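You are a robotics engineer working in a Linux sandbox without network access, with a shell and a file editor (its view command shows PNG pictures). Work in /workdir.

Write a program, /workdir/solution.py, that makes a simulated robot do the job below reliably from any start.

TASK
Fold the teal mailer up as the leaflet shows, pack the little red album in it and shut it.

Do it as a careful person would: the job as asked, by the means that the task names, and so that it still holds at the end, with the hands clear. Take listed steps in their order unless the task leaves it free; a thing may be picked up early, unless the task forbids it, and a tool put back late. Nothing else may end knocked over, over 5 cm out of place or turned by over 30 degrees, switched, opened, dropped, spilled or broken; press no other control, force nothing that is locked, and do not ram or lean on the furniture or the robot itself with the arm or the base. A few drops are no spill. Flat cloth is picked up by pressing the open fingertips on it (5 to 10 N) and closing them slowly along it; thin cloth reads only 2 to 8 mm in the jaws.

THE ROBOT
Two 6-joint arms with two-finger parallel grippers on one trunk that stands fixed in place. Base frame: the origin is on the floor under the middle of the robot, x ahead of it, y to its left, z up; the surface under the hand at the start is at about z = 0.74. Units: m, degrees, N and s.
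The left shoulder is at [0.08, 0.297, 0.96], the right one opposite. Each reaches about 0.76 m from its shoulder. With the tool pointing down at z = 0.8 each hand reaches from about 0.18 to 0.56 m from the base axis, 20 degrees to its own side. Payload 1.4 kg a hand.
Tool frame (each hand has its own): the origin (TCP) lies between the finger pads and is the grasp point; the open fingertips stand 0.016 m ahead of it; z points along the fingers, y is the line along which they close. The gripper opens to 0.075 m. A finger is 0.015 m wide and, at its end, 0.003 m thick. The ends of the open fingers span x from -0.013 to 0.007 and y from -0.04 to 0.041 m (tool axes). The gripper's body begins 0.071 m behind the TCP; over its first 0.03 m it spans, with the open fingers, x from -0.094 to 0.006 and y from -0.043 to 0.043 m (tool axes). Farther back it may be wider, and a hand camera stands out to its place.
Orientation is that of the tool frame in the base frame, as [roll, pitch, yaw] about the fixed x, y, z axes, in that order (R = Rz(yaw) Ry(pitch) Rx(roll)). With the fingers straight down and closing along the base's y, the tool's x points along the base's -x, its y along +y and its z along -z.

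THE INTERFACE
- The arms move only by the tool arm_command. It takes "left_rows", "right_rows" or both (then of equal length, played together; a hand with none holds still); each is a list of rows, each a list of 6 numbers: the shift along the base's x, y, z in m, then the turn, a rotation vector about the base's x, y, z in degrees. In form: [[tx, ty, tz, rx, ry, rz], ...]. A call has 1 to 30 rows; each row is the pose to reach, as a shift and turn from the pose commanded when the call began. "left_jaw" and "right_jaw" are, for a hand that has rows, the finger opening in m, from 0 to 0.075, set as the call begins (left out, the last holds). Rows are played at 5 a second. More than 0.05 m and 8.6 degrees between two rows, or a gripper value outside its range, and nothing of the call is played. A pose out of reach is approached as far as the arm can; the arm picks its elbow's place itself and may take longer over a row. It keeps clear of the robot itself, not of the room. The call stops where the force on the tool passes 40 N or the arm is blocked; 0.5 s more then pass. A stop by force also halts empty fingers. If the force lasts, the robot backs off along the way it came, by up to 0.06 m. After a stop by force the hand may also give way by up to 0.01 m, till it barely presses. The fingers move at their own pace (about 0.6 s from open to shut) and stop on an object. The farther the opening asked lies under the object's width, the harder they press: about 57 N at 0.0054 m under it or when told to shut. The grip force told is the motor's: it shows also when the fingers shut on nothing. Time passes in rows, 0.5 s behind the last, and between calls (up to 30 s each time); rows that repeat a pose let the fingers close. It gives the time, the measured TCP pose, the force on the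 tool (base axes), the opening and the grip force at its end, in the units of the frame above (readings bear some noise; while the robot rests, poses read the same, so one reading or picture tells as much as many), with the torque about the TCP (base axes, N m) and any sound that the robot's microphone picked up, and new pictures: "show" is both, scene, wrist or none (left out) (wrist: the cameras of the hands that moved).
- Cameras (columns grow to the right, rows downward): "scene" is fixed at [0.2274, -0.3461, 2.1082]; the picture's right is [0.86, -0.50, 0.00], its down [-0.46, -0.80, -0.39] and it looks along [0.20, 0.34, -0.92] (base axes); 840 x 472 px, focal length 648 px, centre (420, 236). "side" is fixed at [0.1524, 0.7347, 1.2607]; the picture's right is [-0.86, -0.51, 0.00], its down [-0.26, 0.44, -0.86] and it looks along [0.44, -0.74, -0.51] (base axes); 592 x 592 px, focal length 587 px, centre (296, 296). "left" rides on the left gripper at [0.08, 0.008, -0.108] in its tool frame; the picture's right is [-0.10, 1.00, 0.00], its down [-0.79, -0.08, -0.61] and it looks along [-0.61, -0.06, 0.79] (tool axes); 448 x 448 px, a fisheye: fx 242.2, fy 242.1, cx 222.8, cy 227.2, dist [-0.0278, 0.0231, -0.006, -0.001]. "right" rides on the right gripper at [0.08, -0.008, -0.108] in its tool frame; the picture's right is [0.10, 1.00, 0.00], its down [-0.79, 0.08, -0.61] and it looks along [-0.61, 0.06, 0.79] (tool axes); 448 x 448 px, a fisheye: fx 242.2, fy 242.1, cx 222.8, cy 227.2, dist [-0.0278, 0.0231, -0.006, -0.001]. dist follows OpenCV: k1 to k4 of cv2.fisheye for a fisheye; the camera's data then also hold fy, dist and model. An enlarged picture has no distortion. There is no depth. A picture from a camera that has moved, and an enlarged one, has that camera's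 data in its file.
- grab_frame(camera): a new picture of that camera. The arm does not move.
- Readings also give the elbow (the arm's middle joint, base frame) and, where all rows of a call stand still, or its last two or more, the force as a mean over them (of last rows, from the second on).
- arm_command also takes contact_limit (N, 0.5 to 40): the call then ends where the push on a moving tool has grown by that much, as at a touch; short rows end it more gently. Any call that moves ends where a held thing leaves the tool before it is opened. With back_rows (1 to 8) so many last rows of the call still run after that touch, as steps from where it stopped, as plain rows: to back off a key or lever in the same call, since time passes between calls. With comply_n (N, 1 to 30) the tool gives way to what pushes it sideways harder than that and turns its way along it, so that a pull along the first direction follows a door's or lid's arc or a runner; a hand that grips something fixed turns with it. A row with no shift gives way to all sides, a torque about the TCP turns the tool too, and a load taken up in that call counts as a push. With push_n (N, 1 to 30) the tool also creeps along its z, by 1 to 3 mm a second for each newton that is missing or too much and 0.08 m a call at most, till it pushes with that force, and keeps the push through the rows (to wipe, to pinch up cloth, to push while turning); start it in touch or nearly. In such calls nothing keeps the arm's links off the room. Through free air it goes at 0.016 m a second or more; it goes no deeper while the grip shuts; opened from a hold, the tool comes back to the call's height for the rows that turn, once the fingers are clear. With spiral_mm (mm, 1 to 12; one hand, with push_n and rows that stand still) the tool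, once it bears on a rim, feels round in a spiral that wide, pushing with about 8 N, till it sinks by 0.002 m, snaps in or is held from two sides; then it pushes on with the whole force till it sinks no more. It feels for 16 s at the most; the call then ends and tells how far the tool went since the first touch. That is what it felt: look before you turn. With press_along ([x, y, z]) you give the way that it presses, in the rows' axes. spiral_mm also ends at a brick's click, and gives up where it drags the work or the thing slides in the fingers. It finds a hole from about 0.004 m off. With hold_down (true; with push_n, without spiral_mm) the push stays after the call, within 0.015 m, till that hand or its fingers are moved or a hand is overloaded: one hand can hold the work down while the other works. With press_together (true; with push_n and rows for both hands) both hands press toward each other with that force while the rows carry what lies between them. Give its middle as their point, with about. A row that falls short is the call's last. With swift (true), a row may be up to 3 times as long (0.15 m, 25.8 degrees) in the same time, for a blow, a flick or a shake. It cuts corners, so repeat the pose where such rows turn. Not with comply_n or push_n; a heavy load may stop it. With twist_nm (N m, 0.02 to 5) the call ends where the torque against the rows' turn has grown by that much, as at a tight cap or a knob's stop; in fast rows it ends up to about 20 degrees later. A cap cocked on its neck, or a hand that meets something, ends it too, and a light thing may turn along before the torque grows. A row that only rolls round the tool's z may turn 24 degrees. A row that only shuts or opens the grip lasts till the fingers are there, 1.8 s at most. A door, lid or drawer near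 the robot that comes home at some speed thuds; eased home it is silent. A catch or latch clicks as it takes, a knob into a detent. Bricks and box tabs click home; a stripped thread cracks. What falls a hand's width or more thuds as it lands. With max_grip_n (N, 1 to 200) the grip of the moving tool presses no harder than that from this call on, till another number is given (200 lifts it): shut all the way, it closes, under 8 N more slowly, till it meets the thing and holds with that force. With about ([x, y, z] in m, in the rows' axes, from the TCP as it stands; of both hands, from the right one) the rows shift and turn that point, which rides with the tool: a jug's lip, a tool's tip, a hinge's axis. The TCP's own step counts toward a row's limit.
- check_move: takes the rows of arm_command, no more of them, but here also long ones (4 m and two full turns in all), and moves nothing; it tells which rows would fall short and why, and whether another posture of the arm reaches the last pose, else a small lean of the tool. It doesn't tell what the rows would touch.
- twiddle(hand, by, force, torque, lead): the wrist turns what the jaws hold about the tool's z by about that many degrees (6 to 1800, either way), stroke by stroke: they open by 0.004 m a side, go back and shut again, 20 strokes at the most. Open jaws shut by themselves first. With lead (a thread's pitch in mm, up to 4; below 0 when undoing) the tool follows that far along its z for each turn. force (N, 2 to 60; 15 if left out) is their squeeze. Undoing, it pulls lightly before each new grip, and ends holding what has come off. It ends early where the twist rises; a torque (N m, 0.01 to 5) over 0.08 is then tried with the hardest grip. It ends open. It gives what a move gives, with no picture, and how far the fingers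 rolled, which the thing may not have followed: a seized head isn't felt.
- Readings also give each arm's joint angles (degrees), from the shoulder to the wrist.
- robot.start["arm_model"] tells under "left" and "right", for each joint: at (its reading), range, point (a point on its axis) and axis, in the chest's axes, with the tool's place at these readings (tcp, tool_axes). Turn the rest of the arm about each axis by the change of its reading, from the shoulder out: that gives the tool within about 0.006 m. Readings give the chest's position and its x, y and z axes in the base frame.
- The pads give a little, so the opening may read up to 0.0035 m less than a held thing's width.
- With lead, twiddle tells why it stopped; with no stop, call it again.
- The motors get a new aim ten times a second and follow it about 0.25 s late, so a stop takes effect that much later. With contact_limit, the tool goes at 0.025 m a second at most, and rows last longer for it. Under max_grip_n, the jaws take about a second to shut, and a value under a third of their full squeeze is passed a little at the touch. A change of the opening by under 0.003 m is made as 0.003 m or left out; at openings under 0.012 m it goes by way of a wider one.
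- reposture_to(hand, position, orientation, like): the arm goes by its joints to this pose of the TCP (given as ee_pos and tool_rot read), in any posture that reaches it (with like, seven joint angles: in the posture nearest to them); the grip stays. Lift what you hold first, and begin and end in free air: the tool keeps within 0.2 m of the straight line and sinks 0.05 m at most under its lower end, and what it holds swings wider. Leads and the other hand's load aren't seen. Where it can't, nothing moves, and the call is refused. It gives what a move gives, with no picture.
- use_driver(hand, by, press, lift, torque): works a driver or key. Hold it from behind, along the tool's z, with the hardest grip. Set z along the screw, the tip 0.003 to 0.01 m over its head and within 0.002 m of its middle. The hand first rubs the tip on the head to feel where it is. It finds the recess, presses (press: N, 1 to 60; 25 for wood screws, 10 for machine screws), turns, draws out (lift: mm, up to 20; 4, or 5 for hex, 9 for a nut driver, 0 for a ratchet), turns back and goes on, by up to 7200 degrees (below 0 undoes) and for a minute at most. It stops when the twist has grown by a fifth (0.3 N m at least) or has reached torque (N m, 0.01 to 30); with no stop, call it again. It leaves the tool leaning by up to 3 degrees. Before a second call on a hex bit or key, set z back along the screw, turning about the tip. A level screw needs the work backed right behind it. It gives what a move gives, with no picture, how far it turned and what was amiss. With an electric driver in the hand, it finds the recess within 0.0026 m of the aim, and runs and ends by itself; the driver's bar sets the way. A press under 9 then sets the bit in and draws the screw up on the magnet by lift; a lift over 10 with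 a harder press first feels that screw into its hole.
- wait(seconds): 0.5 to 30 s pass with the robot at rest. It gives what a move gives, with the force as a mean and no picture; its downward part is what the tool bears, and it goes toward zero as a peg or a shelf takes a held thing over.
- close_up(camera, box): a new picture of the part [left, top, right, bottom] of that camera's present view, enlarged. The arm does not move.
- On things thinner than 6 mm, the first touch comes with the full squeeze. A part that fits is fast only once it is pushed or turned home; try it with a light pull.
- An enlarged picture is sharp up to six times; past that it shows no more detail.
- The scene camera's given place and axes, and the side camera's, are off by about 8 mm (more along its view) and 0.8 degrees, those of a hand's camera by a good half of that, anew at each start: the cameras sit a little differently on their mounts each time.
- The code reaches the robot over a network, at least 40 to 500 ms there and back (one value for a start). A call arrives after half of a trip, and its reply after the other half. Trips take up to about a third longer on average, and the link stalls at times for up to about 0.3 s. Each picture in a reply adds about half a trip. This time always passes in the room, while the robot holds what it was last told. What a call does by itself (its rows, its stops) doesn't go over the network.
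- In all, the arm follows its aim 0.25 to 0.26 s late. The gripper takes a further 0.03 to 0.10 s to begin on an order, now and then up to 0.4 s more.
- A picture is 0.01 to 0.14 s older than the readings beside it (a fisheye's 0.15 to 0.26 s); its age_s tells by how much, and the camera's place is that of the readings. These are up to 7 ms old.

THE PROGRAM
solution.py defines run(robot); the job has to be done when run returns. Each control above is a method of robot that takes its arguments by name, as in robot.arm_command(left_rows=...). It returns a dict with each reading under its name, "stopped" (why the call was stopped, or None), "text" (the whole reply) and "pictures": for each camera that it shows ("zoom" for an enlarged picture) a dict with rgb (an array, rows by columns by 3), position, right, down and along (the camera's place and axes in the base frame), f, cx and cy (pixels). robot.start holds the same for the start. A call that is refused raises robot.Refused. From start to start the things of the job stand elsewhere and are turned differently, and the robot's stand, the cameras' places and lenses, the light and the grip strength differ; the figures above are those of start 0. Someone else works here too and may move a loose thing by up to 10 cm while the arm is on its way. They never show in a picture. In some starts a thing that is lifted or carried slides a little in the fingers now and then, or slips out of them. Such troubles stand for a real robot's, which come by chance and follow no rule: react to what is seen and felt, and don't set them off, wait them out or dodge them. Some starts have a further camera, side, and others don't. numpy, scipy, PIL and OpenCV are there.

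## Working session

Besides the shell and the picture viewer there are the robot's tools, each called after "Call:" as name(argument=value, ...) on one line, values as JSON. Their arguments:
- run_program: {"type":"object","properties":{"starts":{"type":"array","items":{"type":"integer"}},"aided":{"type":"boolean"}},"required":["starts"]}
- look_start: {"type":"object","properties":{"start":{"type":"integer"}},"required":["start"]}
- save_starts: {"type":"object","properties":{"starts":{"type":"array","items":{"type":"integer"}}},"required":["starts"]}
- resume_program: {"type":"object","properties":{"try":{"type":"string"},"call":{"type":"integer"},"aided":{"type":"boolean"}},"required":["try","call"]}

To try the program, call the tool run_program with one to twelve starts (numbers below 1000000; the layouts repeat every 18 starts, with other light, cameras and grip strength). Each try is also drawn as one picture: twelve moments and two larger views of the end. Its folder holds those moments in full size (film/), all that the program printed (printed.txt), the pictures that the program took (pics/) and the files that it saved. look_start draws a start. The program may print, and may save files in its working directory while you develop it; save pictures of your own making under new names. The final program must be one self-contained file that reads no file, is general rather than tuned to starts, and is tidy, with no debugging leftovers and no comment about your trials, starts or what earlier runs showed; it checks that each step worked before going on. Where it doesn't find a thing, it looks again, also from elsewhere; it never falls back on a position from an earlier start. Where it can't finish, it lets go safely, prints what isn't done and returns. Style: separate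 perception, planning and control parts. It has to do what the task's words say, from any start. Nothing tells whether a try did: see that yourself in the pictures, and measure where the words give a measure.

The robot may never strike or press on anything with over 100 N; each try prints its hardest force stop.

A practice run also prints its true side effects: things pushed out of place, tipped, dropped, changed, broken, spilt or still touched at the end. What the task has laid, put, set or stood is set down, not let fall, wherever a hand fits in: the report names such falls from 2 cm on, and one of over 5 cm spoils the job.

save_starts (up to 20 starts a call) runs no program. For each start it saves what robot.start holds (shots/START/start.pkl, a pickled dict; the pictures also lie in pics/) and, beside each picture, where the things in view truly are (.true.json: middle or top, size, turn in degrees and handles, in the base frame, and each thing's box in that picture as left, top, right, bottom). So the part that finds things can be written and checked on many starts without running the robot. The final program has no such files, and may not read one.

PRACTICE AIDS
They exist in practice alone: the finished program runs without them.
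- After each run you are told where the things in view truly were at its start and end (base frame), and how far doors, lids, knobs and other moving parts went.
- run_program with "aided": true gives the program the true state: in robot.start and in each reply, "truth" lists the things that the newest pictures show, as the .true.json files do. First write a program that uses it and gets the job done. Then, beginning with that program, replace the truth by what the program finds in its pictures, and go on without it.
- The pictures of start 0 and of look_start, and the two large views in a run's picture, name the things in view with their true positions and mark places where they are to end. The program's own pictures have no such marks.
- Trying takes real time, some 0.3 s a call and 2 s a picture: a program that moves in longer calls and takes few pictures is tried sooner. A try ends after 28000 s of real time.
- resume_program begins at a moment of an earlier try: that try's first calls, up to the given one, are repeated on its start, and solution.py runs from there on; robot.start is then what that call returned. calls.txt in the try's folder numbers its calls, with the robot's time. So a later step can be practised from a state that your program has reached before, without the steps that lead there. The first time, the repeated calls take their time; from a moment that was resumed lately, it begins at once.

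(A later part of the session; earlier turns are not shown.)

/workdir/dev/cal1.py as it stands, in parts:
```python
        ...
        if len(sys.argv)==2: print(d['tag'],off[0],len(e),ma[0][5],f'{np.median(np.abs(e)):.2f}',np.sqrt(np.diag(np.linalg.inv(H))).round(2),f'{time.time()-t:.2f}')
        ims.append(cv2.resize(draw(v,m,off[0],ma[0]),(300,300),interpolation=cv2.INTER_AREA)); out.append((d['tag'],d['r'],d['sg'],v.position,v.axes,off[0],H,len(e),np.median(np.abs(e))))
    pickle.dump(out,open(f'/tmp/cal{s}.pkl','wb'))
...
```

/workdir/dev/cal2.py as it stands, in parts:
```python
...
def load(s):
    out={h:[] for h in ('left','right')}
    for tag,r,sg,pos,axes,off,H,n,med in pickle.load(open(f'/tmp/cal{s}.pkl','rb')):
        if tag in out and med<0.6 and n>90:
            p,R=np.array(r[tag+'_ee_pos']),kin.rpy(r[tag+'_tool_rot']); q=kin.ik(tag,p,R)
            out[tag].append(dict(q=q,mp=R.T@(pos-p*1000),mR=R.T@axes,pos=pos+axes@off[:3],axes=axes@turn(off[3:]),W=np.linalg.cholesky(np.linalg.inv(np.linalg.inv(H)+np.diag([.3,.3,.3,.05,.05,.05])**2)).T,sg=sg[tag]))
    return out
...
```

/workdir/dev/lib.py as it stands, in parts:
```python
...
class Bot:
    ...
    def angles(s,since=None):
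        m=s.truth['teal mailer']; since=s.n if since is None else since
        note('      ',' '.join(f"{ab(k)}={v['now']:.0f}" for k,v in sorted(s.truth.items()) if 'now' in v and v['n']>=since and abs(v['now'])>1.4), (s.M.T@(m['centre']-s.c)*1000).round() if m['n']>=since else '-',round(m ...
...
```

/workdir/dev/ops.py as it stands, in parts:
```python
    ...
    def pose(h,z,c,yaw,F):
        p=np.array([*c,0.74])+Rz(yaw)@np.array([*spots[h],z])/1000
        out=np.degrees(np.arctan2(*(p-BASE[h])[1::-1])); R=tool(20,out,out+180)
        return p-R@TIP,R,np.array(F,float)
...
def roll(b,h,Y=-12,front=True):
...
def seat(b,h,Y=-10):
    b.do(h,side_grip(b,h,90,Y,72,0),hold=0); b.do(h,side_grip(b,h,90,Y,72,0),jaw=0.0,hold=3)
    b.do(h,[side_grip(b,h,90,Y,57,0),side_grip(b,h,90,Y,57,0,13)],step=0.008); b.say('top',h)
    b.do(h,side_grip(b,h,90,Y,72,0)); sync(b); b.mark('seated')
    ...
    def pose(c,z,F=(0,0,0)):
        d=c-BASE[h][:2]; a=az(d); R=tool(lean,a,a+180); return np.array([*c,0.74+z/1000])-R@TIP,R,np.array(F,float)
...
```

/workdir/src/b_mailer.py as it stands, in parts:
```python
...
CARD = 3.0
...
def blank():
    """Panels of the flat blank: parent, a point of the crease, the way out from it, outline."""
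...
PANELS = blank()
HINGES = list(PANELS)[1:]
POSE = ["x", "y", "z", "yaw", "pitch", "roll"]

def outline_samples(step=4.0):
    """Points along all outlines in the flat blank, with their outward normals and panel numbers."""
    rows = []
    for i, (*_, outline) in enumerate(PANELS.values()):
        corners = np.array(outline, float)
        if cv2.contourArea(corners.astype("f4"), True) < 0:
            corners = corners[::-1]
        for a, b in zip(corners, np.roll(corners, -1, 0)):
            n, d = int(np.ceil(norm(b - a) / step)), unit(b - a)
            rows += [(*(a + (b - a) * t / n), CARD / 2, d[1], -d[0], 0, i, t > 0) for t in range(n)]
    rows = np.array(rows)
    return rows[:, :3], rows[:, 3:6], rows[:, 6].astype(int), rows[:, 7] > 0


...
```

View /tmp/a.png

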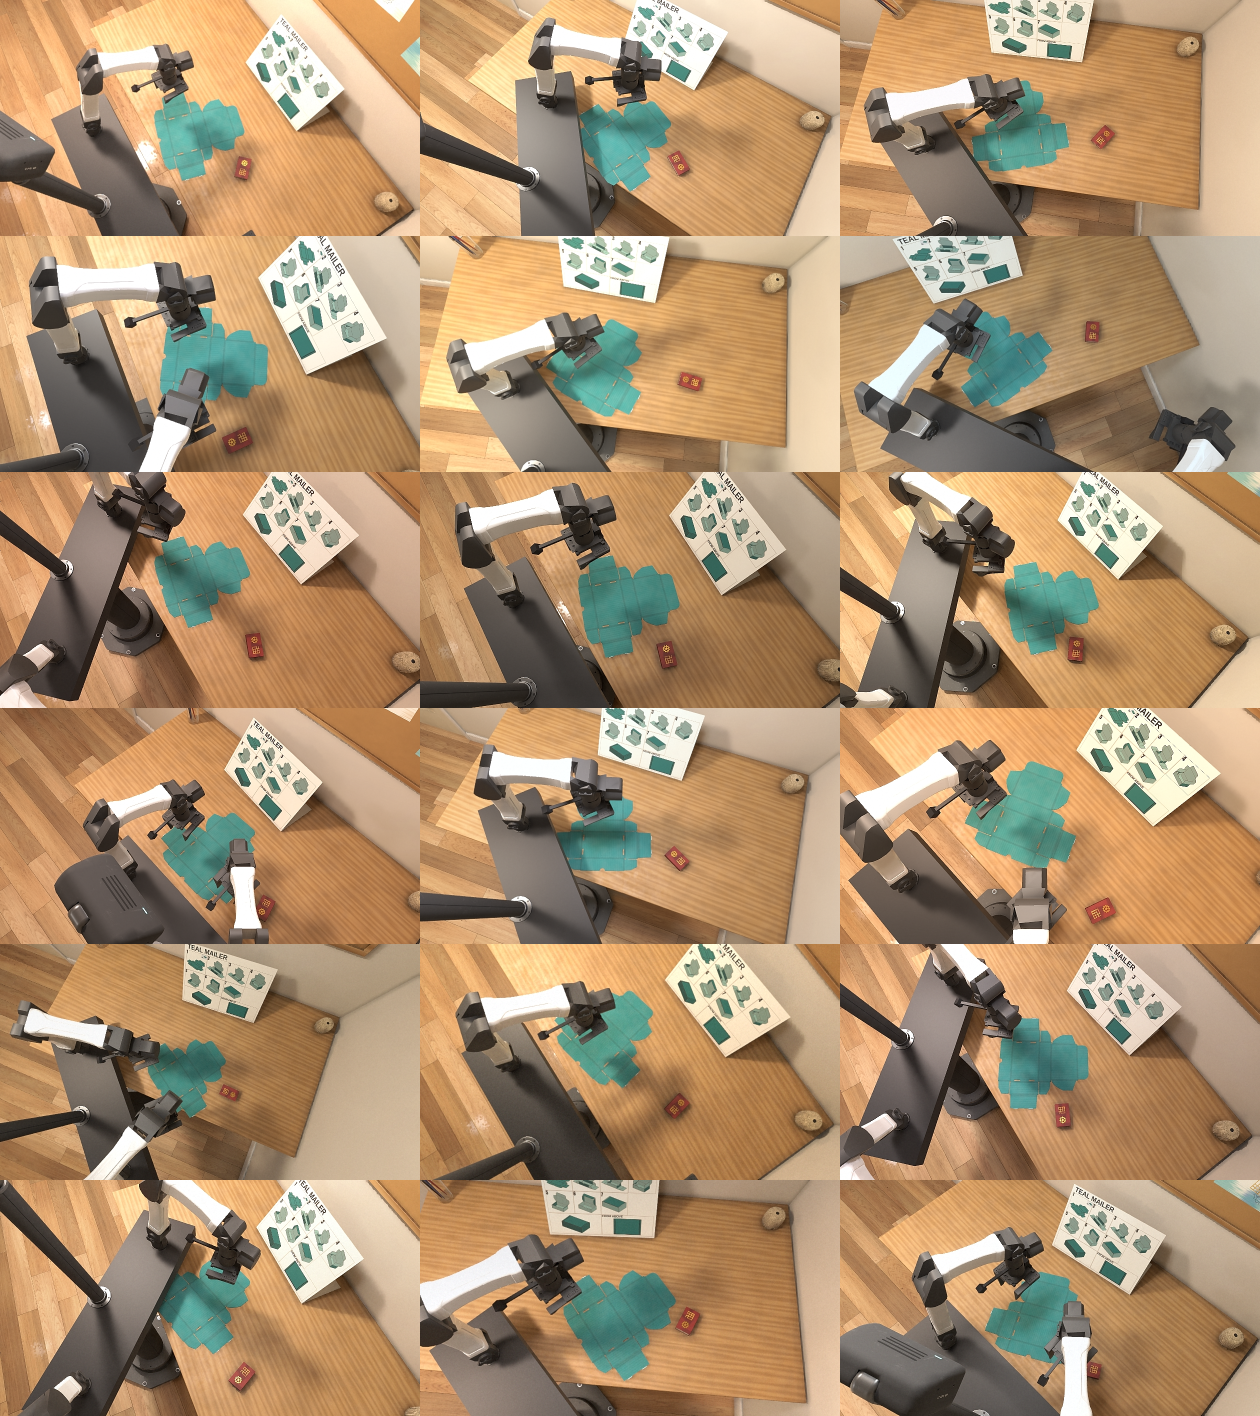

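```bash
cd /workdir/src; cat > a_math.py <<'E'
from collections import namedtuple

import cv2
import numpy as np
from scipy.optimize import least_squares
from scipy.spatial import cKDTree
from scipy.spatial.transform import Rotation

EX, EY, EZ = np.eye(3)
ZERO = np.zeros(3)
TABLE = 740.0


class Setback(Exception):
    """A step did not work out."""


def require(condition, complaint):
    if not condition:
        raise Setback(complaint)


def cos(deg):
    return np.cos(np.radians(deg))


def sin(deg):
    return np.sin(np.radians(deg))


def vec(*values):
    return np.array(values, float)


def norm(v):
    return float(np.sqrt(np.dot(v, v)))


def unit(v):
    return np.asarray(v, float) / norm(v)


def cross(a, b):
    return vec(a[1] * b[2] - a[2] * b[1], a[2] * b[0] - a[0] * b[2], a[0] * b[1] - a[1] * b[0])


def azimuth(v):
    return np.degrees(np.arctan2(v[1], v[0]))


def bearing(deg):
    return vec(cos(deg), sin(deg), 0)


def wrap(deg, period=360):
    return (deg + period / 2) % period - period / 2


def turn(v):
    """Rotation matrix of a rotation vector in degrees."""
    return cv2.Rodrigues(np.radians(np.asarray(v, float)))[0]


def turn_of(R):
    return Rotation.from_matrix(R).as_rotvec(degrees=True)


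def frame(z, x_hint):
    z = unit(z)
    x = unit(x_hint - z * (z @ x_hint))
    return np.array([x, cross(z, x), z]).T
E
cat > c_arm.py <<'E'
from a_math import *

HANDS = ("left", "right")
SIDE = {"left": -1, "right": 1}
OTHER = {"left": "right", "right": "left"}
SHOULDER = {"left": vec(60, 300, 960), "right": vec(60, -300, 960)}
LIMITS = np.array([[-140, 140], [-88, 118], [22, 175], [-88, 88], [-88, 88], [-118, 118.0]])
UPPER_ARM, FOREARM, WRIST, ELBOW_BEND = 264.0, 252.2, 74.1, 13.76
WRIST_TO_TCP = vec(44, 0, 166.2)
TIP = vec(-2, 0, 15.5)
BACKLASH = vec(0.17, 0.1, 0.1, 0.1, 0.1, 0.1)

Pose = namedtuple("Pose", "p R force", defaults=[ZERO])


def joints(hand, pose):
    """Azimuth, shoulder, elbow, wrist pitch, wrist yaw and roll. Too far a pose gives an elbow beyond its limit."""
    wrist = pose.p - pose.R @ WRIST_TO_TCP - SHOULDER[hand]
    heading = azimuth(wrist)
    R = turn(-EZ * heading) @ pose.R
    pitch = np.degrees(np.arctan2(R[0, 2], R[2, 2])) % 360
    out, up = np.hypot(*wrist[:2]) - 20 - WRIST * sin(pitch), wrist[2] - WRIST * cos(pitch)
    c = (out ** 2 + up ** 2 - UPPER_ARM ** 2 - FOREARM ** 2) / (2 * UPPER_ARM * FOREARM)
    elbow = np.degrees(np.arccos(max(c, -1)) if c < 1 else 1 - c)
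    bend = max(elbow, LIMITS[2, 0] - ELBOW_BEND)
    shoulder = azimuth((up, out)) - azimuth((UPPER_ARM + FOREARM * cos(bend), FOREARM * sin(bend)))
    x = vec(cos(pitch), 0, -sin(pitch))
    return vec(heading, shoulder, elbow + ELBOW_BEND, pitch - shoulder - bend - ELBOW_BEND,
               np.degrees(np.arcsin(np.clip(R[1, 2], -1, 1))), azimuth((R[:, 0] @ x, R[:, 0] @ cross(R[:, 2], x))))


def linkage(hand, q):
    """The tool's pose, and a point and the axis of each joint."""
    pitch = q[1] + q[2] + q[3]
    links = [vec(sin(a), 0, cos(a)) for a in (q[1], q[1] + q[2] - ELBOW_BEND, pitch)]
    points = np.cumsum([ZERO, 20 * EX, UPPER_ARM * links[0], FOREARM * links[1], WRIST * links[2], ZERO], 0)
    z, x0 = links[2] * cos(q[4]) + EY * sin(q[4]), vec(cos(pitch), 0, -sin(pitch))
    x = x0 * cos(q[5]) + cross(z, x0) * sin(q[5])
    A = turn(EZ * q[0])
    R, points = A @ np.array([x, cross(z, x), z]).T, points @ A.T + SHOULDER[hand]
    return Pose(points[4] + R @ WRIST_TO_TCP, R), points, np.array([EZ, EY, EY, EY, -x0, z]) @ A.T


def margin(hand, pose):
    """Degrees from the nearest joint limit."""
    q = joints(hand, pose)
    return min((q - LIMITS[:, 0]).min(), (LIMITS[:, 1] - q).min())


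class ArmErrors:
    """How an arm differs from its readings: joint zeros, shift and tilt of its foot, seat of its camera."""

    USUAL = vec(0, 1, 0, 0, 0, 0, 0, 0, 0, 0, -1, 0, 0, 0, 0, 0, 0)
    SPREAD = vec(0.6, 0.8, 0.5, 2, 2, 2, 8, 5, 5, 0.4, 0.4, 5, 5, 5, 0.5, 0.5, 0.5)

    def __init__(self, hand, values=np.zeros(17)):
        self.hand, self.zeros, self.shift, self.seat = hand, values[:6], values[6:9], values[11:]
        self.tilt = turn([*values[9:11], 0])

    def true_pose(self, reading, travel):
        """travel holds the sign of each joint's last motion."""
        p, R, _ = linkage(self.hand, joints(self.hand, reading) + self.zeros - BACKLASH * travel)[0]
        return Pose(self.tilt @ (p - SHOULDER[self.hand]) + SHOULDER[self.hand] + self.shift, self.tilt @ R)

    def read_joints(self, pose):
        p = self.tilt.T @ (pose.p - self.shift - SHOULDER[self.hand]) + SHOULDER[self.hand]
        return joints(self.hand, Pose(p, self.tilt.T @ pose.R)) - self.zeros

    def true_camera(self, position, axes, reading, travel):
        true = self.true_pose(reading, travel)
        R = true.R @ reading.R.T
        return true.p + R @ (position - reading.p + axes @ self.seat[:3]), R @ axes @ turn(self.seat[3:])


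def block(near, far, step):
    """Points on the frustum between two rectangles, each given as x0, x1, y0, y1, z."""
    points, layers = [], np.linspace(near, far, int(abs(near[4] - far[4]) / step) + 2)
    for x0, x1, y0, y1, z in layers:
        for x in np.linspace(x0, x1, int((x1 - x0) / step) + 2):
            points += [(x, y, z) for y in np.linspace(y0, y1, int((y1 - y0) / step) + 2)
                       if x in (x0, x1) or y in (y0, y1) or z in (near[4], far[4])]
    return np.array(points)


def tube(a, b, radius, step=16):
    around = np.linspace(0, 360, max(3, int(6.3 * radius / step)), endpoint=False)
    ring = np.c_[cos(around), sin(around), 0 * around] @ frame(b - a, vec(3, 5, 8)).T * radius
    return np.vstack([(np.linspace(a, b, int(norm(b - a) / step) + 2)[:, None] + ring).reshape(-1, 3), a, b])


FINGER = np.vstack([block((-8, 5, 0, 2.5, 16), (-35, 6, 0, 11, -20), 8), block((-35, 6, 0, 11, -20), (-60, 6, 0, 26, -48), 14),
                    block((-60, 6, 0, 26, -48), (-94, 6, 0, 26, -58), 16), block((-94, 6, 0, 26, -58), (-94, 6, 0, 26, -75), 18)])
PALM = np.vstack([block((-94, 6, -43, 43, -71), (-94, 6, -43, 43, -95), 16), tube(vec(-44, 0, -90), vec(-44, 0, -195), 30),
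                  block((70, 98, -20, 20, -100), (70, 98, -20, 20, -130), 15), tube(vec(-15, 0, -140), vec(80, 0, -120), 7),
                  block((-95, -70, -12, 12, -95), (-95, -70, -12, 12, -125), 15)])


def hand_points(pose, opening):
    finger = FINGER + EY * opening / 2
    return np.vstack([finger, finger * [1, -1, 1], PALM]) @ pose.R.T + pose.p


def wrist_points(hand, pose):
    _, points, axes = linkage(hand, joints(hand, pose))
    return np.vstack([tube(points[4] + 20 * axes[4], points[4] + 85 * axes[4], 32),
                      tube(points[3] + 40 * axes[4], points[4] + 40 * axes[4], 35),
                      tube(points[3] - 35 * axes[3], points[3] + 35 * axes[3], 35), tube(points[2], points[3], 35, 25)])


def trunk_gap(points):
    """Least distance to the plate that carries the arms."""
    outside = np.maximum(np.maximum(vec(-100, -390, 850) - points, points - vec(135, 390, 895)), 0)
    return np.linalg.norm(outside, axis=1).min()
E
python - <<'E'
import re
s=open('b_mailer.py').read()
a=s.index('def outline_samples'); 
s=s[:a]+'''def paint_blank():
    """Panel number of each square millimetre of the flat blank, -1 beside it."""
    image = np.full((500, 500), -1, "i2")
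    for i, (*_, outline) in enumerate(PANELS.values()):
        cv2.fillPoly(image, [np.round((np.array(outline) + BLANK_ORIGIN) * 8).astype("i4")], i, shift=3)
    return image


BLANK_ORIGIN = vec(250, 170)
BLANK = paint_blank()


def panel_at(points):
    cell = np.clip(np.nan_to_num(points[..., :2]) + BLANK_ORIGIN + 0.5, 0, 499).astype(int)
    return BLANK[cell[..., 1], cell[..., 0]]


class Rim:
    """Points along all outlines in the flat blank."""

    def __init__(self, step=4.0):
        rows = []
        for i, (*_, outline) in enumerate(PANELS.values()):
            corners = np.array(outline, float)
            if cv2.contourArea(corners.astype("f4"), True) < 0:
                corners = corners[::-1]
            for a, b in zip(corners, np.roll(corners, -1, 0)):
                n, d = int(np.ceil(norm(b - a) / step)), unit(b - a)
                rows += [(*(a + (b - a) * t / n), CARD / 2, d[1], -d[0], 0, i, t) for t in range(n)]
        rows = np.array(rows)
        self.point, self.normal, self.panel = rows[:, :3], rows[:, 3:6], rows[:, 6].astype(int)
        self.corner = rows[:, 7] == 0
        beyond = panel_at(self.point + 1.5 * self.normal)
        parent = np.array([-9] + [list(PANELS).index(PANELS[name][0]) for name in HINGES])
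        self.cut = (beyond < 0) | ((parent[beyond] != self.panel) & (parent[self.panel] != beyond))


RIM = Rim()


class Mailer(dict):
    """Pose and crease angles. Own frame: origin under the base's middle, x to the right, y to the back."""

    def but(self, changes=(), **more):
        return Mailer({**self, **dict(changes), **more})

    def toward(self, other, share):
        return Mailer({name: value + (other[name] - value) * share for name, value in self.items()})

    def level(self):
        return self.but(z=TABLE, pitch=0, roll=0)

    def tipped(self, pivot, **angles):
        """With another pitch or roll, turned about a point of the base."""
        box = self.but(angles)
        return box.but(zip("xyz", self.origin + (self.axes - box.axes) @ pivot))

    @property
    def origin(self):
        return vec(self["x"], self["y"], self["z"])

    @property
    def axes(self):
        return turn(EZ * self["yaw"]) @ turn([self["pitch"], self["roll"], 0])

    def own(self, point):
        return (point - self.origin) @ self.axes

    def frames(self):
        """Rotation and shift that carry each panel from the flat blank into the base frame."""
        frames = {"base": (self.axes, self.origin)}
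        for name in HINGES:
            parent, point, out, _ = PANELS[name]
            (Rp, tp), pivot, R = frames[parent], vec(*point, CARD / 2), turn(cross(out, EZ) * self[name])
            frames[name] = (Rp @ R, tp + Rp @ (pivot - R @ pivot))
        return frames

    def stacked(self):
        R, t = zip(*self.frames().values())
        return np.array(R), np.array(t)

    def cloud(self):
        grid = np.mgrid[-210:210:6, -115:275:6, 1.5:2].reshape(3, -1).T
        grid = grid[panel_at(grid) >= 0]
        points, panel = np.vstack([grid, RIM.point]), np.r_[panel_at(grid), RIM.panel]
        R, t = self.stacked()
        return np.einsum("nij,nj->ni", R[panel], points) + t[panel]


def flat_mailer(x, y, yaw):
    return Mailer(dict.fromkeys(POSE + HINGES, 0.0), x=x, y=y, z=TABLE, yaw=yaw)


ALBUM_SIZE = vec(56, 90, 22)
Album = namedtuple("Album", "centre yaw")


def album_corners(album):
    """The four upper corners, then the four lower ones."""
    signs = np.array([(x, y, z) for z in (1, -1) for x, y in ((1, 1), (-1, 1), (-1, -1), (1, -1))])
    return (signs * ALBUM_SIZE / 2) @ turn(EZ * album.yaw).T + album.centre
'''
open('b_mailer.py','w').write(s)
E
cat > d_see.py <<'E'
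from b_mailer import *
from c_arm import *

TEAL, WOOD, RED = 0.62, 0.17, -0.25


class View:
    """A picture with its camera. tint is 0 on the table, about 0.3 on grey things, 1 on teal card, -0.5 on red."""

    def __init__(self, picture):
        self.data = picture
        self.position = 1000 * np.array(picture["position"], float)
        self.axes = frame(picture["along"], np.array(picture["right"], float))
        self.rgb = cv2.GaussianBlur(np.asarray(picture["rgb"], "f4"), (0, 0), 0.8) + 6
        self.size = self.rgb.shape[:2]
        tint = np.log((self.rgb[..., 1] + self.rgb[..., 2]) / 2 / self.rgb[..., 0])
        wood = tint[(tint < -0.27) & (tint > -0.75) & (self.rgb[..., 0] > 90)]
        self.table_tint = float(np.median(wood)) if wood.size > 500 else -0.5
        self.tint = np.where(self.rgb.max(2) > 20, tint - self.table_tint, 0.35).astype("f4")
        evidence = (self.tint > TEAL).astype("f4") - (self.tint < WOOD)
        self.evidence = cv2.resize(evidence, None, fx=0.25, fy=0.25, interpolation=cv2.INTER_AREA)

    def move(self, offset):
        """Shift (mm) and turn (degrees) the camera in its own axes."""
        self.position, self.axes = self.position + self.axes @ offset[:3], self.axes @ turn(offset[3:])

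    def project(self, points, offset=None):
        d = self.data
        c = (points - self.position) @ self.axes
        if offset is not None:
            c = (c - offset[:3]) @ turn(offset[3:])
        if d.get("dist") is None:
            xy = c[..., :2] / np.maximum(c[..., 2:], 1.0)
        else:
            r = np.hypot(c[..., :1], c[..., 1:2]) + 1e-9
            a = np.arctan2(r, c[..., 2:])
            xy = c[..., :2] / r * a * np.polyval([*d["dist"][::-1], 1], np.minimum(a, 1.5) ** 2)
        return xy * [d["f"], d.get("fy") or d["f"]] + [d["cx"] - 0.5, d["cy"] - 0.5]

    def density(self, points):
        """Pixels per millimetre."""
        return self.data["f"] / np.linalg.norm(points - self.position, axis=-1)


def sample(image, pixels, outside):
    pixels = pixels.astype("f4")
    return cv2.remap(image, pixels[..., 0], pixels[..., 1], cv2.INTER_LINEAR, borderValue=outside)


def painted(polygons, shape, scale=1.0):
    mask = np.zeros(shape, "u1")
    for polygon in polygons:
        cv2.fillPoly(mask, [np.clip((polygon + 0.5) * scale * 8 - 4, -30000, 30000).astype("i4")], 1, shift=3)
    return mask


def by_panel(pixels):
    return np.split(pixels, np.flatnonzero(np.diff(RIM.panel)) + 1)


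def rim_points(stacked, lift=0.0, chosen=slice(None), out=0.0):
    """Outline points in the base frame, lift mm above the middle of the card and out mm beyond the edge."""
    R, t = stacked
    panel = RIM.panel[chosen]
    local = RIM.point[chosen] + out * RIM.normal[chosen] + np.multiply.outer(lift, EZ)
    return np.einsum("nij,nj->ni", R[panel], local) + t[panel]


def unhidden(stacked, points, eye):
    """Which of the points no panel hides from the eye."""
    R, t = stacked
    near = np.einsum("pji,pnj->pni", R, points - t[:, None]) - EZ * CARD / 2
    far = (np.einsum("pji,pj->pi", R, eye - t) - EZ * CARD / 2)[:, None]
    hit = near + (far - near) * (near[..., 2:] / (near[..., 2:] - far[..., 2:] + 1e-9))
    crossed = (near[..., 2] * far[..., 2] < 0) & (np.abs(near[..., 2]) > 0.5)
    return ~(crossed & (panel_at(hit) == np.arange(len(R))[:, None])).any(0)


Matches = namedtuple("Matches", "chosen lift target normal density")


def rim_profiles(view, stacked, offset, lift):
    """Pixels of the outline points, outward normals in the picture, pixels per mm, and which points can be used."""
    points = rim_points(stacked, lift)
    pixels, density = view.project(points, offset), view.density(points)
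    along = pixels - np.roll(pixels, 1, 0)
    length = np.linalg.norm(along, axis=1)
    normal = along[:, ::-1] * [1, -1] / (length[:, None] + 1e-9)
    outward = view.project(rim_points(stacked, lift, out=1.0), offset) - pixels
    normal *= np.where(np.sum(normal * outward, 1) < 0, -1, 1)[:, None]
    inside = ((pixels > 0) & (pixels < view.size[::-1])).all(1)
    return pixels, normal, density, inside & ~RIM.corner & (length > density)


def match_silhouette(view, stacked, offset, reach):
    """Pair points of the model's silhouette with the edge of the teal, looking up to reach mm away."""
    R, t = stacked
    lift = (np.sign(np.einsum("ni,ni->n", R[:, :, 2], view.position - t) - CARD / 2) * CARD / 2)[RIM.panel]
    pixels, normal, density, usable = rim_profiles(view, stacked, offset, lift)
    beside = sample(painted(by_panel(pixels), view.size), pixels[:, None] + normal[:, None] * vec(2.5, 5)[:, None], 1)
    chosen = np.flatnonzero(usable & (beside.max(1) == 0))
    if not chosen.size:
        return None
    pixels, normal, density = pixels[chosen], normal[chosen], density[chosen]
    half = int(min(60, reach * density.max())) + 6
    steps = np.arange(-half, half + 1.0)
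    line = pixels[:, None] + normal[:, None] * steps[:, None]
    tint = sample(view.tint, line, 0.35)
    teal = tint > TEAL
    edge = np.zeros_like(teal)
    edge[:, 5:-6] = teal[:, 4:-7] & teal[:, 5:-6] & ~teal[:, 6:-5] & ~teal[:, 7:-4] & ~teal[:, 9:-2]
    rows, k = np.arange(len(chosen)), np.argmin(np.where(edge, np.abs(steps), 1e3), 1).clip(5, len(steps) - 7)
    window = line[rows[:, None], k[:, None] + np.arange(-2, 5)]
    colour = sample(view.rgb, window, 0)
    level = (colour[..., 1] + colour[..., 2]) / 2 - colour[..., 0] * np.exp(view.table_tint + 0.5)
    shift = steps[k] - 2.5 + np.clip((level - level[:, -1:]) / (level[:, :1] - level[:, -1:] + 1e-3), 0, 1).sum(1)
    bright = colour[:, -1].min(1) > 110
    unshaded = (tint[rows, k + 4] < WOOD) | (shift > 1.5) | (bright & (reach < 10))
    framed = ((window[:, -1] > 1) & (window[:, -1] < np.subtract(view.size[::-1], 2))).all(1)
    good = edge[rows, k] & (np.abs(shift) < reach * density + 1) & unshaded & framed
    return Matches(chosen[good], lift[chosen[good]], (pixels + normal * shift[:, None])[good], normal[good], density[good])


def match_cut_edges(view, stacked, offset, reach):
    """Pair cut edges that face the camera with brown lines that have teal on both sides."""
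    pixels, normal, density, usable = rim_profiles(view, stacked, offset, 0.0)
    points = rim_points(stacked)
    width = np.abs(np.sum((view.project(rim_points(stacked, CARD), offset) - pixels) * normal, 1))
    facing = np.sum((rim_points(stacked, out=1.0) - points) * (view.position - points), 1) > 0
    chosen = np.flatnonzero(usable & RIM.cut & facing & (width > 1.5) & (width < 24))
    chosen = chosen[unhidden(stacked, rim_points(stacked, 0.0, chosen, 1.0), view.position)]
    if not chosen.size:
        return None
    pixels, normal, density = pixels[chosen], normal[chosen], density[chosen]
    pace = np.maximum(width[chosen], 3) / 4
    half = int(min(50, (reach * density / pace).max())) + 6
    steps = np.arange(-half, half + 1.0) * pace[:, None]
    line = pixels[:, None] + normal[:, None] * steps[..., None]
    sideways = (normal[:, ::-1] * [1, -1] * density[:, None])[:, None]
    tint = np.mean([sample(view.tint, line + sideways * s, 0.35) for s in (-2, 0, 2)], 0)
    flanks = np.minimum(np.roll(tint, 4, 1), np.roll(tint, -4, 1))
    dip = np.where(flanks > TEAL, flanks - (tint + np.roll(tint, 1, 1) + np.roll(tint, -1, 1)) / 3, 0)
    peak = (dip > 0.3) & (dip >= np.roll(dip, 1, 1)) & (dip >= np.roll(dip, -1, 1))
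    peak[:, :4] = peak[:, -4:] = False
    rows, k = np.arange(len(chosen))[:, None], np.argmin(np.where(peak, np.abs(steps), 1e3), 1).clip(4, 2 * half - 4)[:, None]
    window = k + np.arange(-3, 4)
    depth = np.maximum(flanks[rows, k] - tint[rows, window], 1e-3)
    shift = (depth * steps[rows, window]).sum(1) / depth.sum(1)
    good = peak[rows, k][:, 0] & (np.abs(shift) < reach * density + 1)
    return Matches(chosen[good], np.zeros(good.sum()), (pixels + normal * shift[:, None])[good], normal[good], density[good])


Fit = namedtuple("Fit", "box offsets information agreeing")


def fit_edges(views, box, spread, camera_spread=None, reaches=(12, 12, 8, 8, 5, 5, 3, 3), start=None):
    """Fit the entries of box named in spread to the card's edges; with camera_spread also each camera's offset."""
    names = list(spread)
    cameras = np.tile(np.repeat(camera_spread, 3), len(views)) if camera_spread else np.zeros(0)
    prior, sigma = np.r_[[box[n] for n in names], 0 * cameras], np.r_[list(spread.values()), cameras]
    x = np.r_[[(start or box)[n] for n in names], 0 * cameras]

    def unpack(x):
        return box.but(zip(names, x)), list(x[len(names):].reshape(-1, 6)) or [None] * len(views)

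    def misfit(x, pairs):
        model, offsets = unpack(x)
        stacked = model.stacked()
        return np.concatenate([np.zeros(0)] + [
            np.sum((views[i].project(rim_points(stacked, m.lift, m.chosen), offsets[i]) - m.target) * m.normal, 1) / m.density
            for i, m in pairs])

    for reach in reaches:
        model, offsets = unpack(x)
        stacked = model.stacked()
        pairs = [(i, m) for i, view in enumerate(views) for match in (match_silhouette, match_cut_edges)
                 if (m := match(view, stacked, offsets[i], reach))]
        error = misfit(x, pairs)
        J = np.array([misfit(x + 0.01 * e, pairs) - error for e in np.eye(len(x))]).T / 0.01
        step = np.zeros(len(x))
        for _ in range(4):
            weight = 0.3 / (1 + ((error + J @ step) / (reach / 3)) ** 2) / max(1, reach / 5) ** 2
            information = J.T @ (J * weight[:, None]) + np.diag(sigma ** -2.0)
            step = -np.linalg.solve(information, J.T @ (weight * error) + (x - prior) / sigma ** 2)
        x = x + step
    return Fit(*unpack(x), information, int((np.abs(error + J @ step) < 1.5).sum()))


def overlap(views, box):
    """Area in square millimetres of teal under the model's silhouette, less that of bare table."""
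    points = rim_points(box.stacked())
    return sum(16 * float(view.evidence[painted(by_panel(view.project(points)), view.evidence.shape, 0.25) > 0].sum())
               / max(view.density(box.origin), 1.2) ** 2 for view in views)


def search(score, values, spread, rounds=(1.0, 0.5, 0.25)):
    """Improve the dict of values one entry at a time, with steps in proportion to its spread."""
    best = score(values)
    for scale in rounds:
        for name, sigma in spread.items():
            centre = values
            for k in (-2, -1, 1, 2):
                trial = {**centre, name: centre[name] + k * scale * sigma}
                if (merit := score(trial)) > best:
                    best, values = merit, trial
    return values


def fit_mailer(views, box, spread):
    """Refine the expected state: roughly by areas where it is very uncertain, then by edges."""
    rough = {name: sigma for name, sigma in spread.items() if sigma >= (6 if name in POSE else 8)}
    start = search(lambda m: overlap(views, Mailer(m)) - 60 * sum(((m[n] - box[n]) / s) ** 2 for n, s in rough.items()),
                   box, rough, (1.0, 0.7, 0.5, 0.25))
    fits = [fit_edges(views, box, spread, start=guess) for guess in ([box, start] if rough else [box])]
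    return max(fits, key=lambda fit: fit.agreeing + overlap(views, fit.box) / 30)


def top_view(view, image, height, step, outside=0):
    """The picture laid onto a level plane; rows run along x from 0, columns along y from -600."""
    grid = np.mgrid[0:1000:step, -600:600:step, height:height + 1][..., 0].transpose(1, 2, 0)
    return sample(image, view.project(grid), outside)


def find_flat_mailer(views, step=5):
    """Best place of the flat blank on the table, and the share of it that is seen as teal."""
    seen = np.clip(sum(top_view(v, (v.tint > TEAL).astype("f4") - (v.tint < WOOD), TABLE + CARD, step) for v in views), -1, 1)
    found = []
    for yaw in range(-250, 110, 4):
        outline = rim_points(flat_mailer(0, 0, yaw).stacked())[:, 1::-1] / step + 60
        shape = painted(by_panel(outline), (121, 121)).astype("f4")
        _, best, _, (column, row) = cv2.minMaxLoc(cv2.filter2D(seen, -1, shape / shape.sum(), borderType=cv2.BORDER_CONSTANT))
        found.append((best, row * step, column * step - 600, yaw))
    share, x, y, yaw = max(found)
    return flat_mailer(x, y, yaw), share


def find_album(views, floor=TABLE):
    """The album lying flat at that height, or None."""
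    reds = [cv2.morphologyEx((v.tint < RED).astype("u1"), cv2.MORPH_OPEN, np.ones((3, 3))) for v in views]
    top = floor + ALBUM_SIZE[2]
    candidates = []
    for view, red in zip(views, reds):
        seen = cv2.morphologyEx(top_view(view, red, top, 2), cv2.MORPH_CLOSE, np.ones((5, 5)))
        for contour in cv2.findContours(seen, cv2.RETR_EXTERNAL, cv2.CHAIN_APPROX_SIMPLE)[0]:
            (column, row), (a, b), angle = cv2.minAreaRect(contour)
            if 15 < min(a, b) and max(a, b) < 70:
                candidates.append(dict(x=2 * row, y=2 * column - 600, yaw=-angle + (90 if a < b else 0)))

    def album(values):
        return Album(vec(values["x"], values["y"], top - ALBUM_SIZE[2] / 2), values["yaw"])

    def patch(view, red, values):
        """Red around the album's place, with the print on its cover filled in."""
        near = painted([view.project(album(values).centre + 90 * np.array([bearing(a) for a in range(0, 360, 30)]))], view.size)
        points = cv2.findNonZero(red & near)
        return np.zeros_like(red) if points is None else painted([cv2.convexHull(points)[:, 0]], view.size)

    def score(values, patches):
        total = 0
        for view, red in zip(views, patches):
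            corners = view.project(album_corners(album(values))).astype("f4")
            cover, body = painted([corners[:4]], view.size) > 0, painted([cv2.convexHull(corners)[:, 0]], view.size) > 0
            bare = cover & (red == 0) & (view.tint < WOOD)
            total += (int(red[body].sum()) + 0.2 * int(red[cover].sum()) - int(bare.sum())) / view.density(album(values).centre) ** 2
        return total

    results = []
    for guess in candidates:
        if all(np.hypot(guess["x"] - other["x"], guess["y"] - other["y"]) > 40 for _, other in results):
            patches = [patch(view, red, guess) for view, red in zip(views, reds)]
            values = search(lambda v: score(v, patches), guess, dict(x=6, y=6, yaw=10), (1, 0.5, 0.25, 0.12, 0.06))
            results.append((score(values, patches), values))
    merit, values = max(results, key=lambda result: result[0], default=(0, None))
    return album(values) if merit > 2500 else None
E
cat > ../dev/t1.py <<'E'
import sys,pickle,time,json,glob; sys.path.insert(0,'/workdir/src')
from d_see import *
np.set_printoptions(precision=1,suppress=True,linewidth=200)
for s in range(18):
    r=pickle.load(open(f'/workdir/shots/{s}/start.pkl','rb')); T={t['name']:t for f in glob.glob(f'/workdir/shots/{s}/pics/*.true.json') for t in json.load(open(f))['things']}
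    V={k:View(p) for k,p in r['pictures'].items()}; out=[]
    for cams in (['scene'],['scene','side']):
        vs=[V[c] for c in cams]; t=time.time()
        m,share=find_flat_mailer(vs); f=fit_edges(vs,m,dict(x=30,y=30,yaw=10),(8,0.8),(20,12,8,5,3)); m=f.box
        a=find_album(vs); tm=T['teal mailer']; ta=T['little red album']
        out.append(f"{share:.2f} {m.origin[:2]-np.array(tm['centre'][:2])*1000} {m['yaw']-tm['yaw']:.1f} n{f.agreeing} alb "+('none' if a is None else f"{a.centre[:2]-np.array(ta['centre'][:2])*1000} {wrap(a.yaw-ta['yaw'],180):.0f}")+f' {time.time()-t:.1f}s')
    print(s,' | '.join(out))
E
python ../dev/t1.py
```

```text
0 0.88 [-5.6 20.4] 0.2 n315 alb none 0.4s | 0.84 [-0.9  7.8] -0.0 n644 alb none 0.4s
1 0.91 [-8.4  1.5] -0.4 n276 alb [-9.3 -3.3] -0 0.4s | 0.93 [-4.   7.2] -0.5 n596 alb [-5.2 -0.3] -0 0.5s
2 0.75 [-4.1 -8. ] 0.5 n254 alb [ 0.5 -5.2] -2 0.4s | 0.94 [-2.9 -5.5] 0.4 n549 alb [-1.  -4.1] 0 0.5s
3 0.68 [1.7 4.9] -0.9 n244 alb [-5.4  7. ] -1 0.4s | 0.91 [2.5 2.4] -0.5 n589 alb [-3.4  7. ] -2 0.5s
4 0.79 [-9.7  2.3] -1.0 n259 alb [-21.2 -15. ] -0 0.4s | 0.90 [-6.  -1.2] -1.0 n512 alb [-19.7 -13.5] -0 0.5s
5 0.81 [-4.8  7.4] -0.3 n277 alb [10.6 25. ] 1 0.4s | 0.88 [0.9 2.6] -0.4 n584 alb [ 6.9 24.7] 2 0.5s
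6 0.94 [ 2.2 -1.2] -0.9 n337 alb [-1.6  1.8] -1 0.4s | 0.94 [-1.1  0.2] -0.6 n687 alb [-1.9  0.3] -1 0.5s
7 0.95 [-9.3  0.3] -0.1 n322 alb none 0.4s | 0.91 [-4.8  1.3] -0.1 n653 alb [-8.3 -0.9] -0 0.5s
8 0.89 [-15.4  -0.4] 0.7 n343 alb [-26.2  -2.5] -0 0.4s | 0.87 [-7.3  4.5] -0.0 n681 alb [-26.2  -2.5] -0 0.5s
9 0.73 [-5.2  5.8] -0.6 n243 alb none 0.4s | 0.91 [-7.3  7.5] -0.2 n598 alb [-1.2  1.2] 1 0.5s
10 0.72 [-13.7  -1. ] -0.0 n211 alb [-5.7  8.3] -0 0.4s | 0.90 [-8.4  3.6] -0.5 n459 alb [-3.4  0.8] 2 0.5s
11 0.88 [-8.4  3.1] 1.2 n290 alb [-2.  -3.8] 1 0.4s | 0.90 [ 2.2 -4.5] 0.6 n641 alb [-0.2 -4.2] -0 0.5s
12 0.86 [-1.1 -1.9] 0.0 n269 alb [ 0.9 -5. ] -0 0.4s | 0.95 [1.5 1.6] -0.1 n592 alb [ 0.9 -2. ] -2 0.5s
13 0.74 [-4.3  2.3] 0.1 n257 alb [-5.8  7.5] -0 0.4s | 0.89 [-3.4  6.9] 0.3 n600 alb [-5.8  7.5] -0 0.5s
14 0.90 [ -4.1 -12.3] -0.6 n308 alb none 0.4s | 0.85 [-0.7 -4.5] -0.7 n663 alb [-14.8 -15.9] 3 0.5s
15 0.77 [  0. -20.] 0.7 n235 alb none 0.4s | 0.81 [ -0.6 -11.4] 0.6 n441 alb [ 5.1 -3.6] 11 0.5s
16 0.91 [-3.  -6.5] -0.8 n319 alb [-1.9 -4.8] -0 0.4s | 0.91 [-0.7 -2.1] -0.6 n664 alb [ 2.6 -2.5] -1 0.5s
17 0.73 [-2.1 -9.5] -0.1 n209 alb none 0.3s | 0.92 [-5.4 -1.7] -0.1 n555 alb [ 1.5 -1.5] 10 0.5s
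```

```bash
cd /workdir/src; cat > ../dev/t2.py <<'E'
import sys,pickle,time,json,glob; sys.path.insert(0,'/workdir/src')
from d_see import *
np.set_printoptions(precision=2,suppress=True,linewidth=200); ims=[]
for s in range(18):
    r=pickle.load(open(f'/workdir/shots/{s}/start.pkl','rb')); T={t['name']:t for f in glob.glob(f'/workdir/shots/{s}/pics/*.true.json') for t in json.load(open(f))['things']}
    ta=T['little red album']; A=Album(np.array(ta['centre'])*1000,ta['yaw']); v=View(r['pictures']['scene'])
    c=v.project(A.centre).astype(int); box=(slice(max(0,c[1]-45),c[1]+45),slice(c[0]-45,c[0]+45))
    t=v.tint[box]; g=np.log(v.rgb[...,1]/v.rgb[...,0]); g=g-np.median(g[(v.tint>-0.1)&(v.tint<0.1)])
    if s%3==0: print(s,f'{v.table_tint:.2f}',np.percentile(t,[1,4,8,20,50]),np.percentile(g[box],[1,4,8,20,50]))
    f=lambda a:cv2.resize(np.clip(a*255+180,0,255).astype('u1'),(130,130))[...,None].repeat(3,2)
    ims.append(np.vstack([cv2.resize(v.data['rgb'][box][...,::-1],(130,130)),f(t),f(g[box])]))
cv2.imwrite('/tmp/a.png',np.vstack([np.hstack(ims[:9]),np.hstack(ims[9:])]))
E
python ../dev/t2.py
```

```text
0 -0.48 [-0.26 -0.22 -0.15 -0.    0.02] [-0.37 -0.32 -0.24 -0.    0.01]
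3 -0.42 [-0.36 -0.34 -0.32 -0.18 -0.01] [-0.47 -0.46 -0.42 -0.18 -0.02]
6 -0.52 [-0.43 -0.4  -0.36 -0.05 -0.01] [-0.53 -0.51 -0.46 -0.06 -0.01]
9 -0.52 [-0.35 -0.29 -0.23 -0.01  0.02] [-0.43 -0.39 -0.31 -0.02  0.  ]
12 -0.49 [-0.37 -0.3  -0.18 -0.02  0.01] [-0.48 -0.39 -0.18 -0.01  0.  ]
15 -0.46 [-0.3  -0.27 -0.24 -0.02  0.02] [-0.42 -0.4  -0.34 -0.03  0.01]
```

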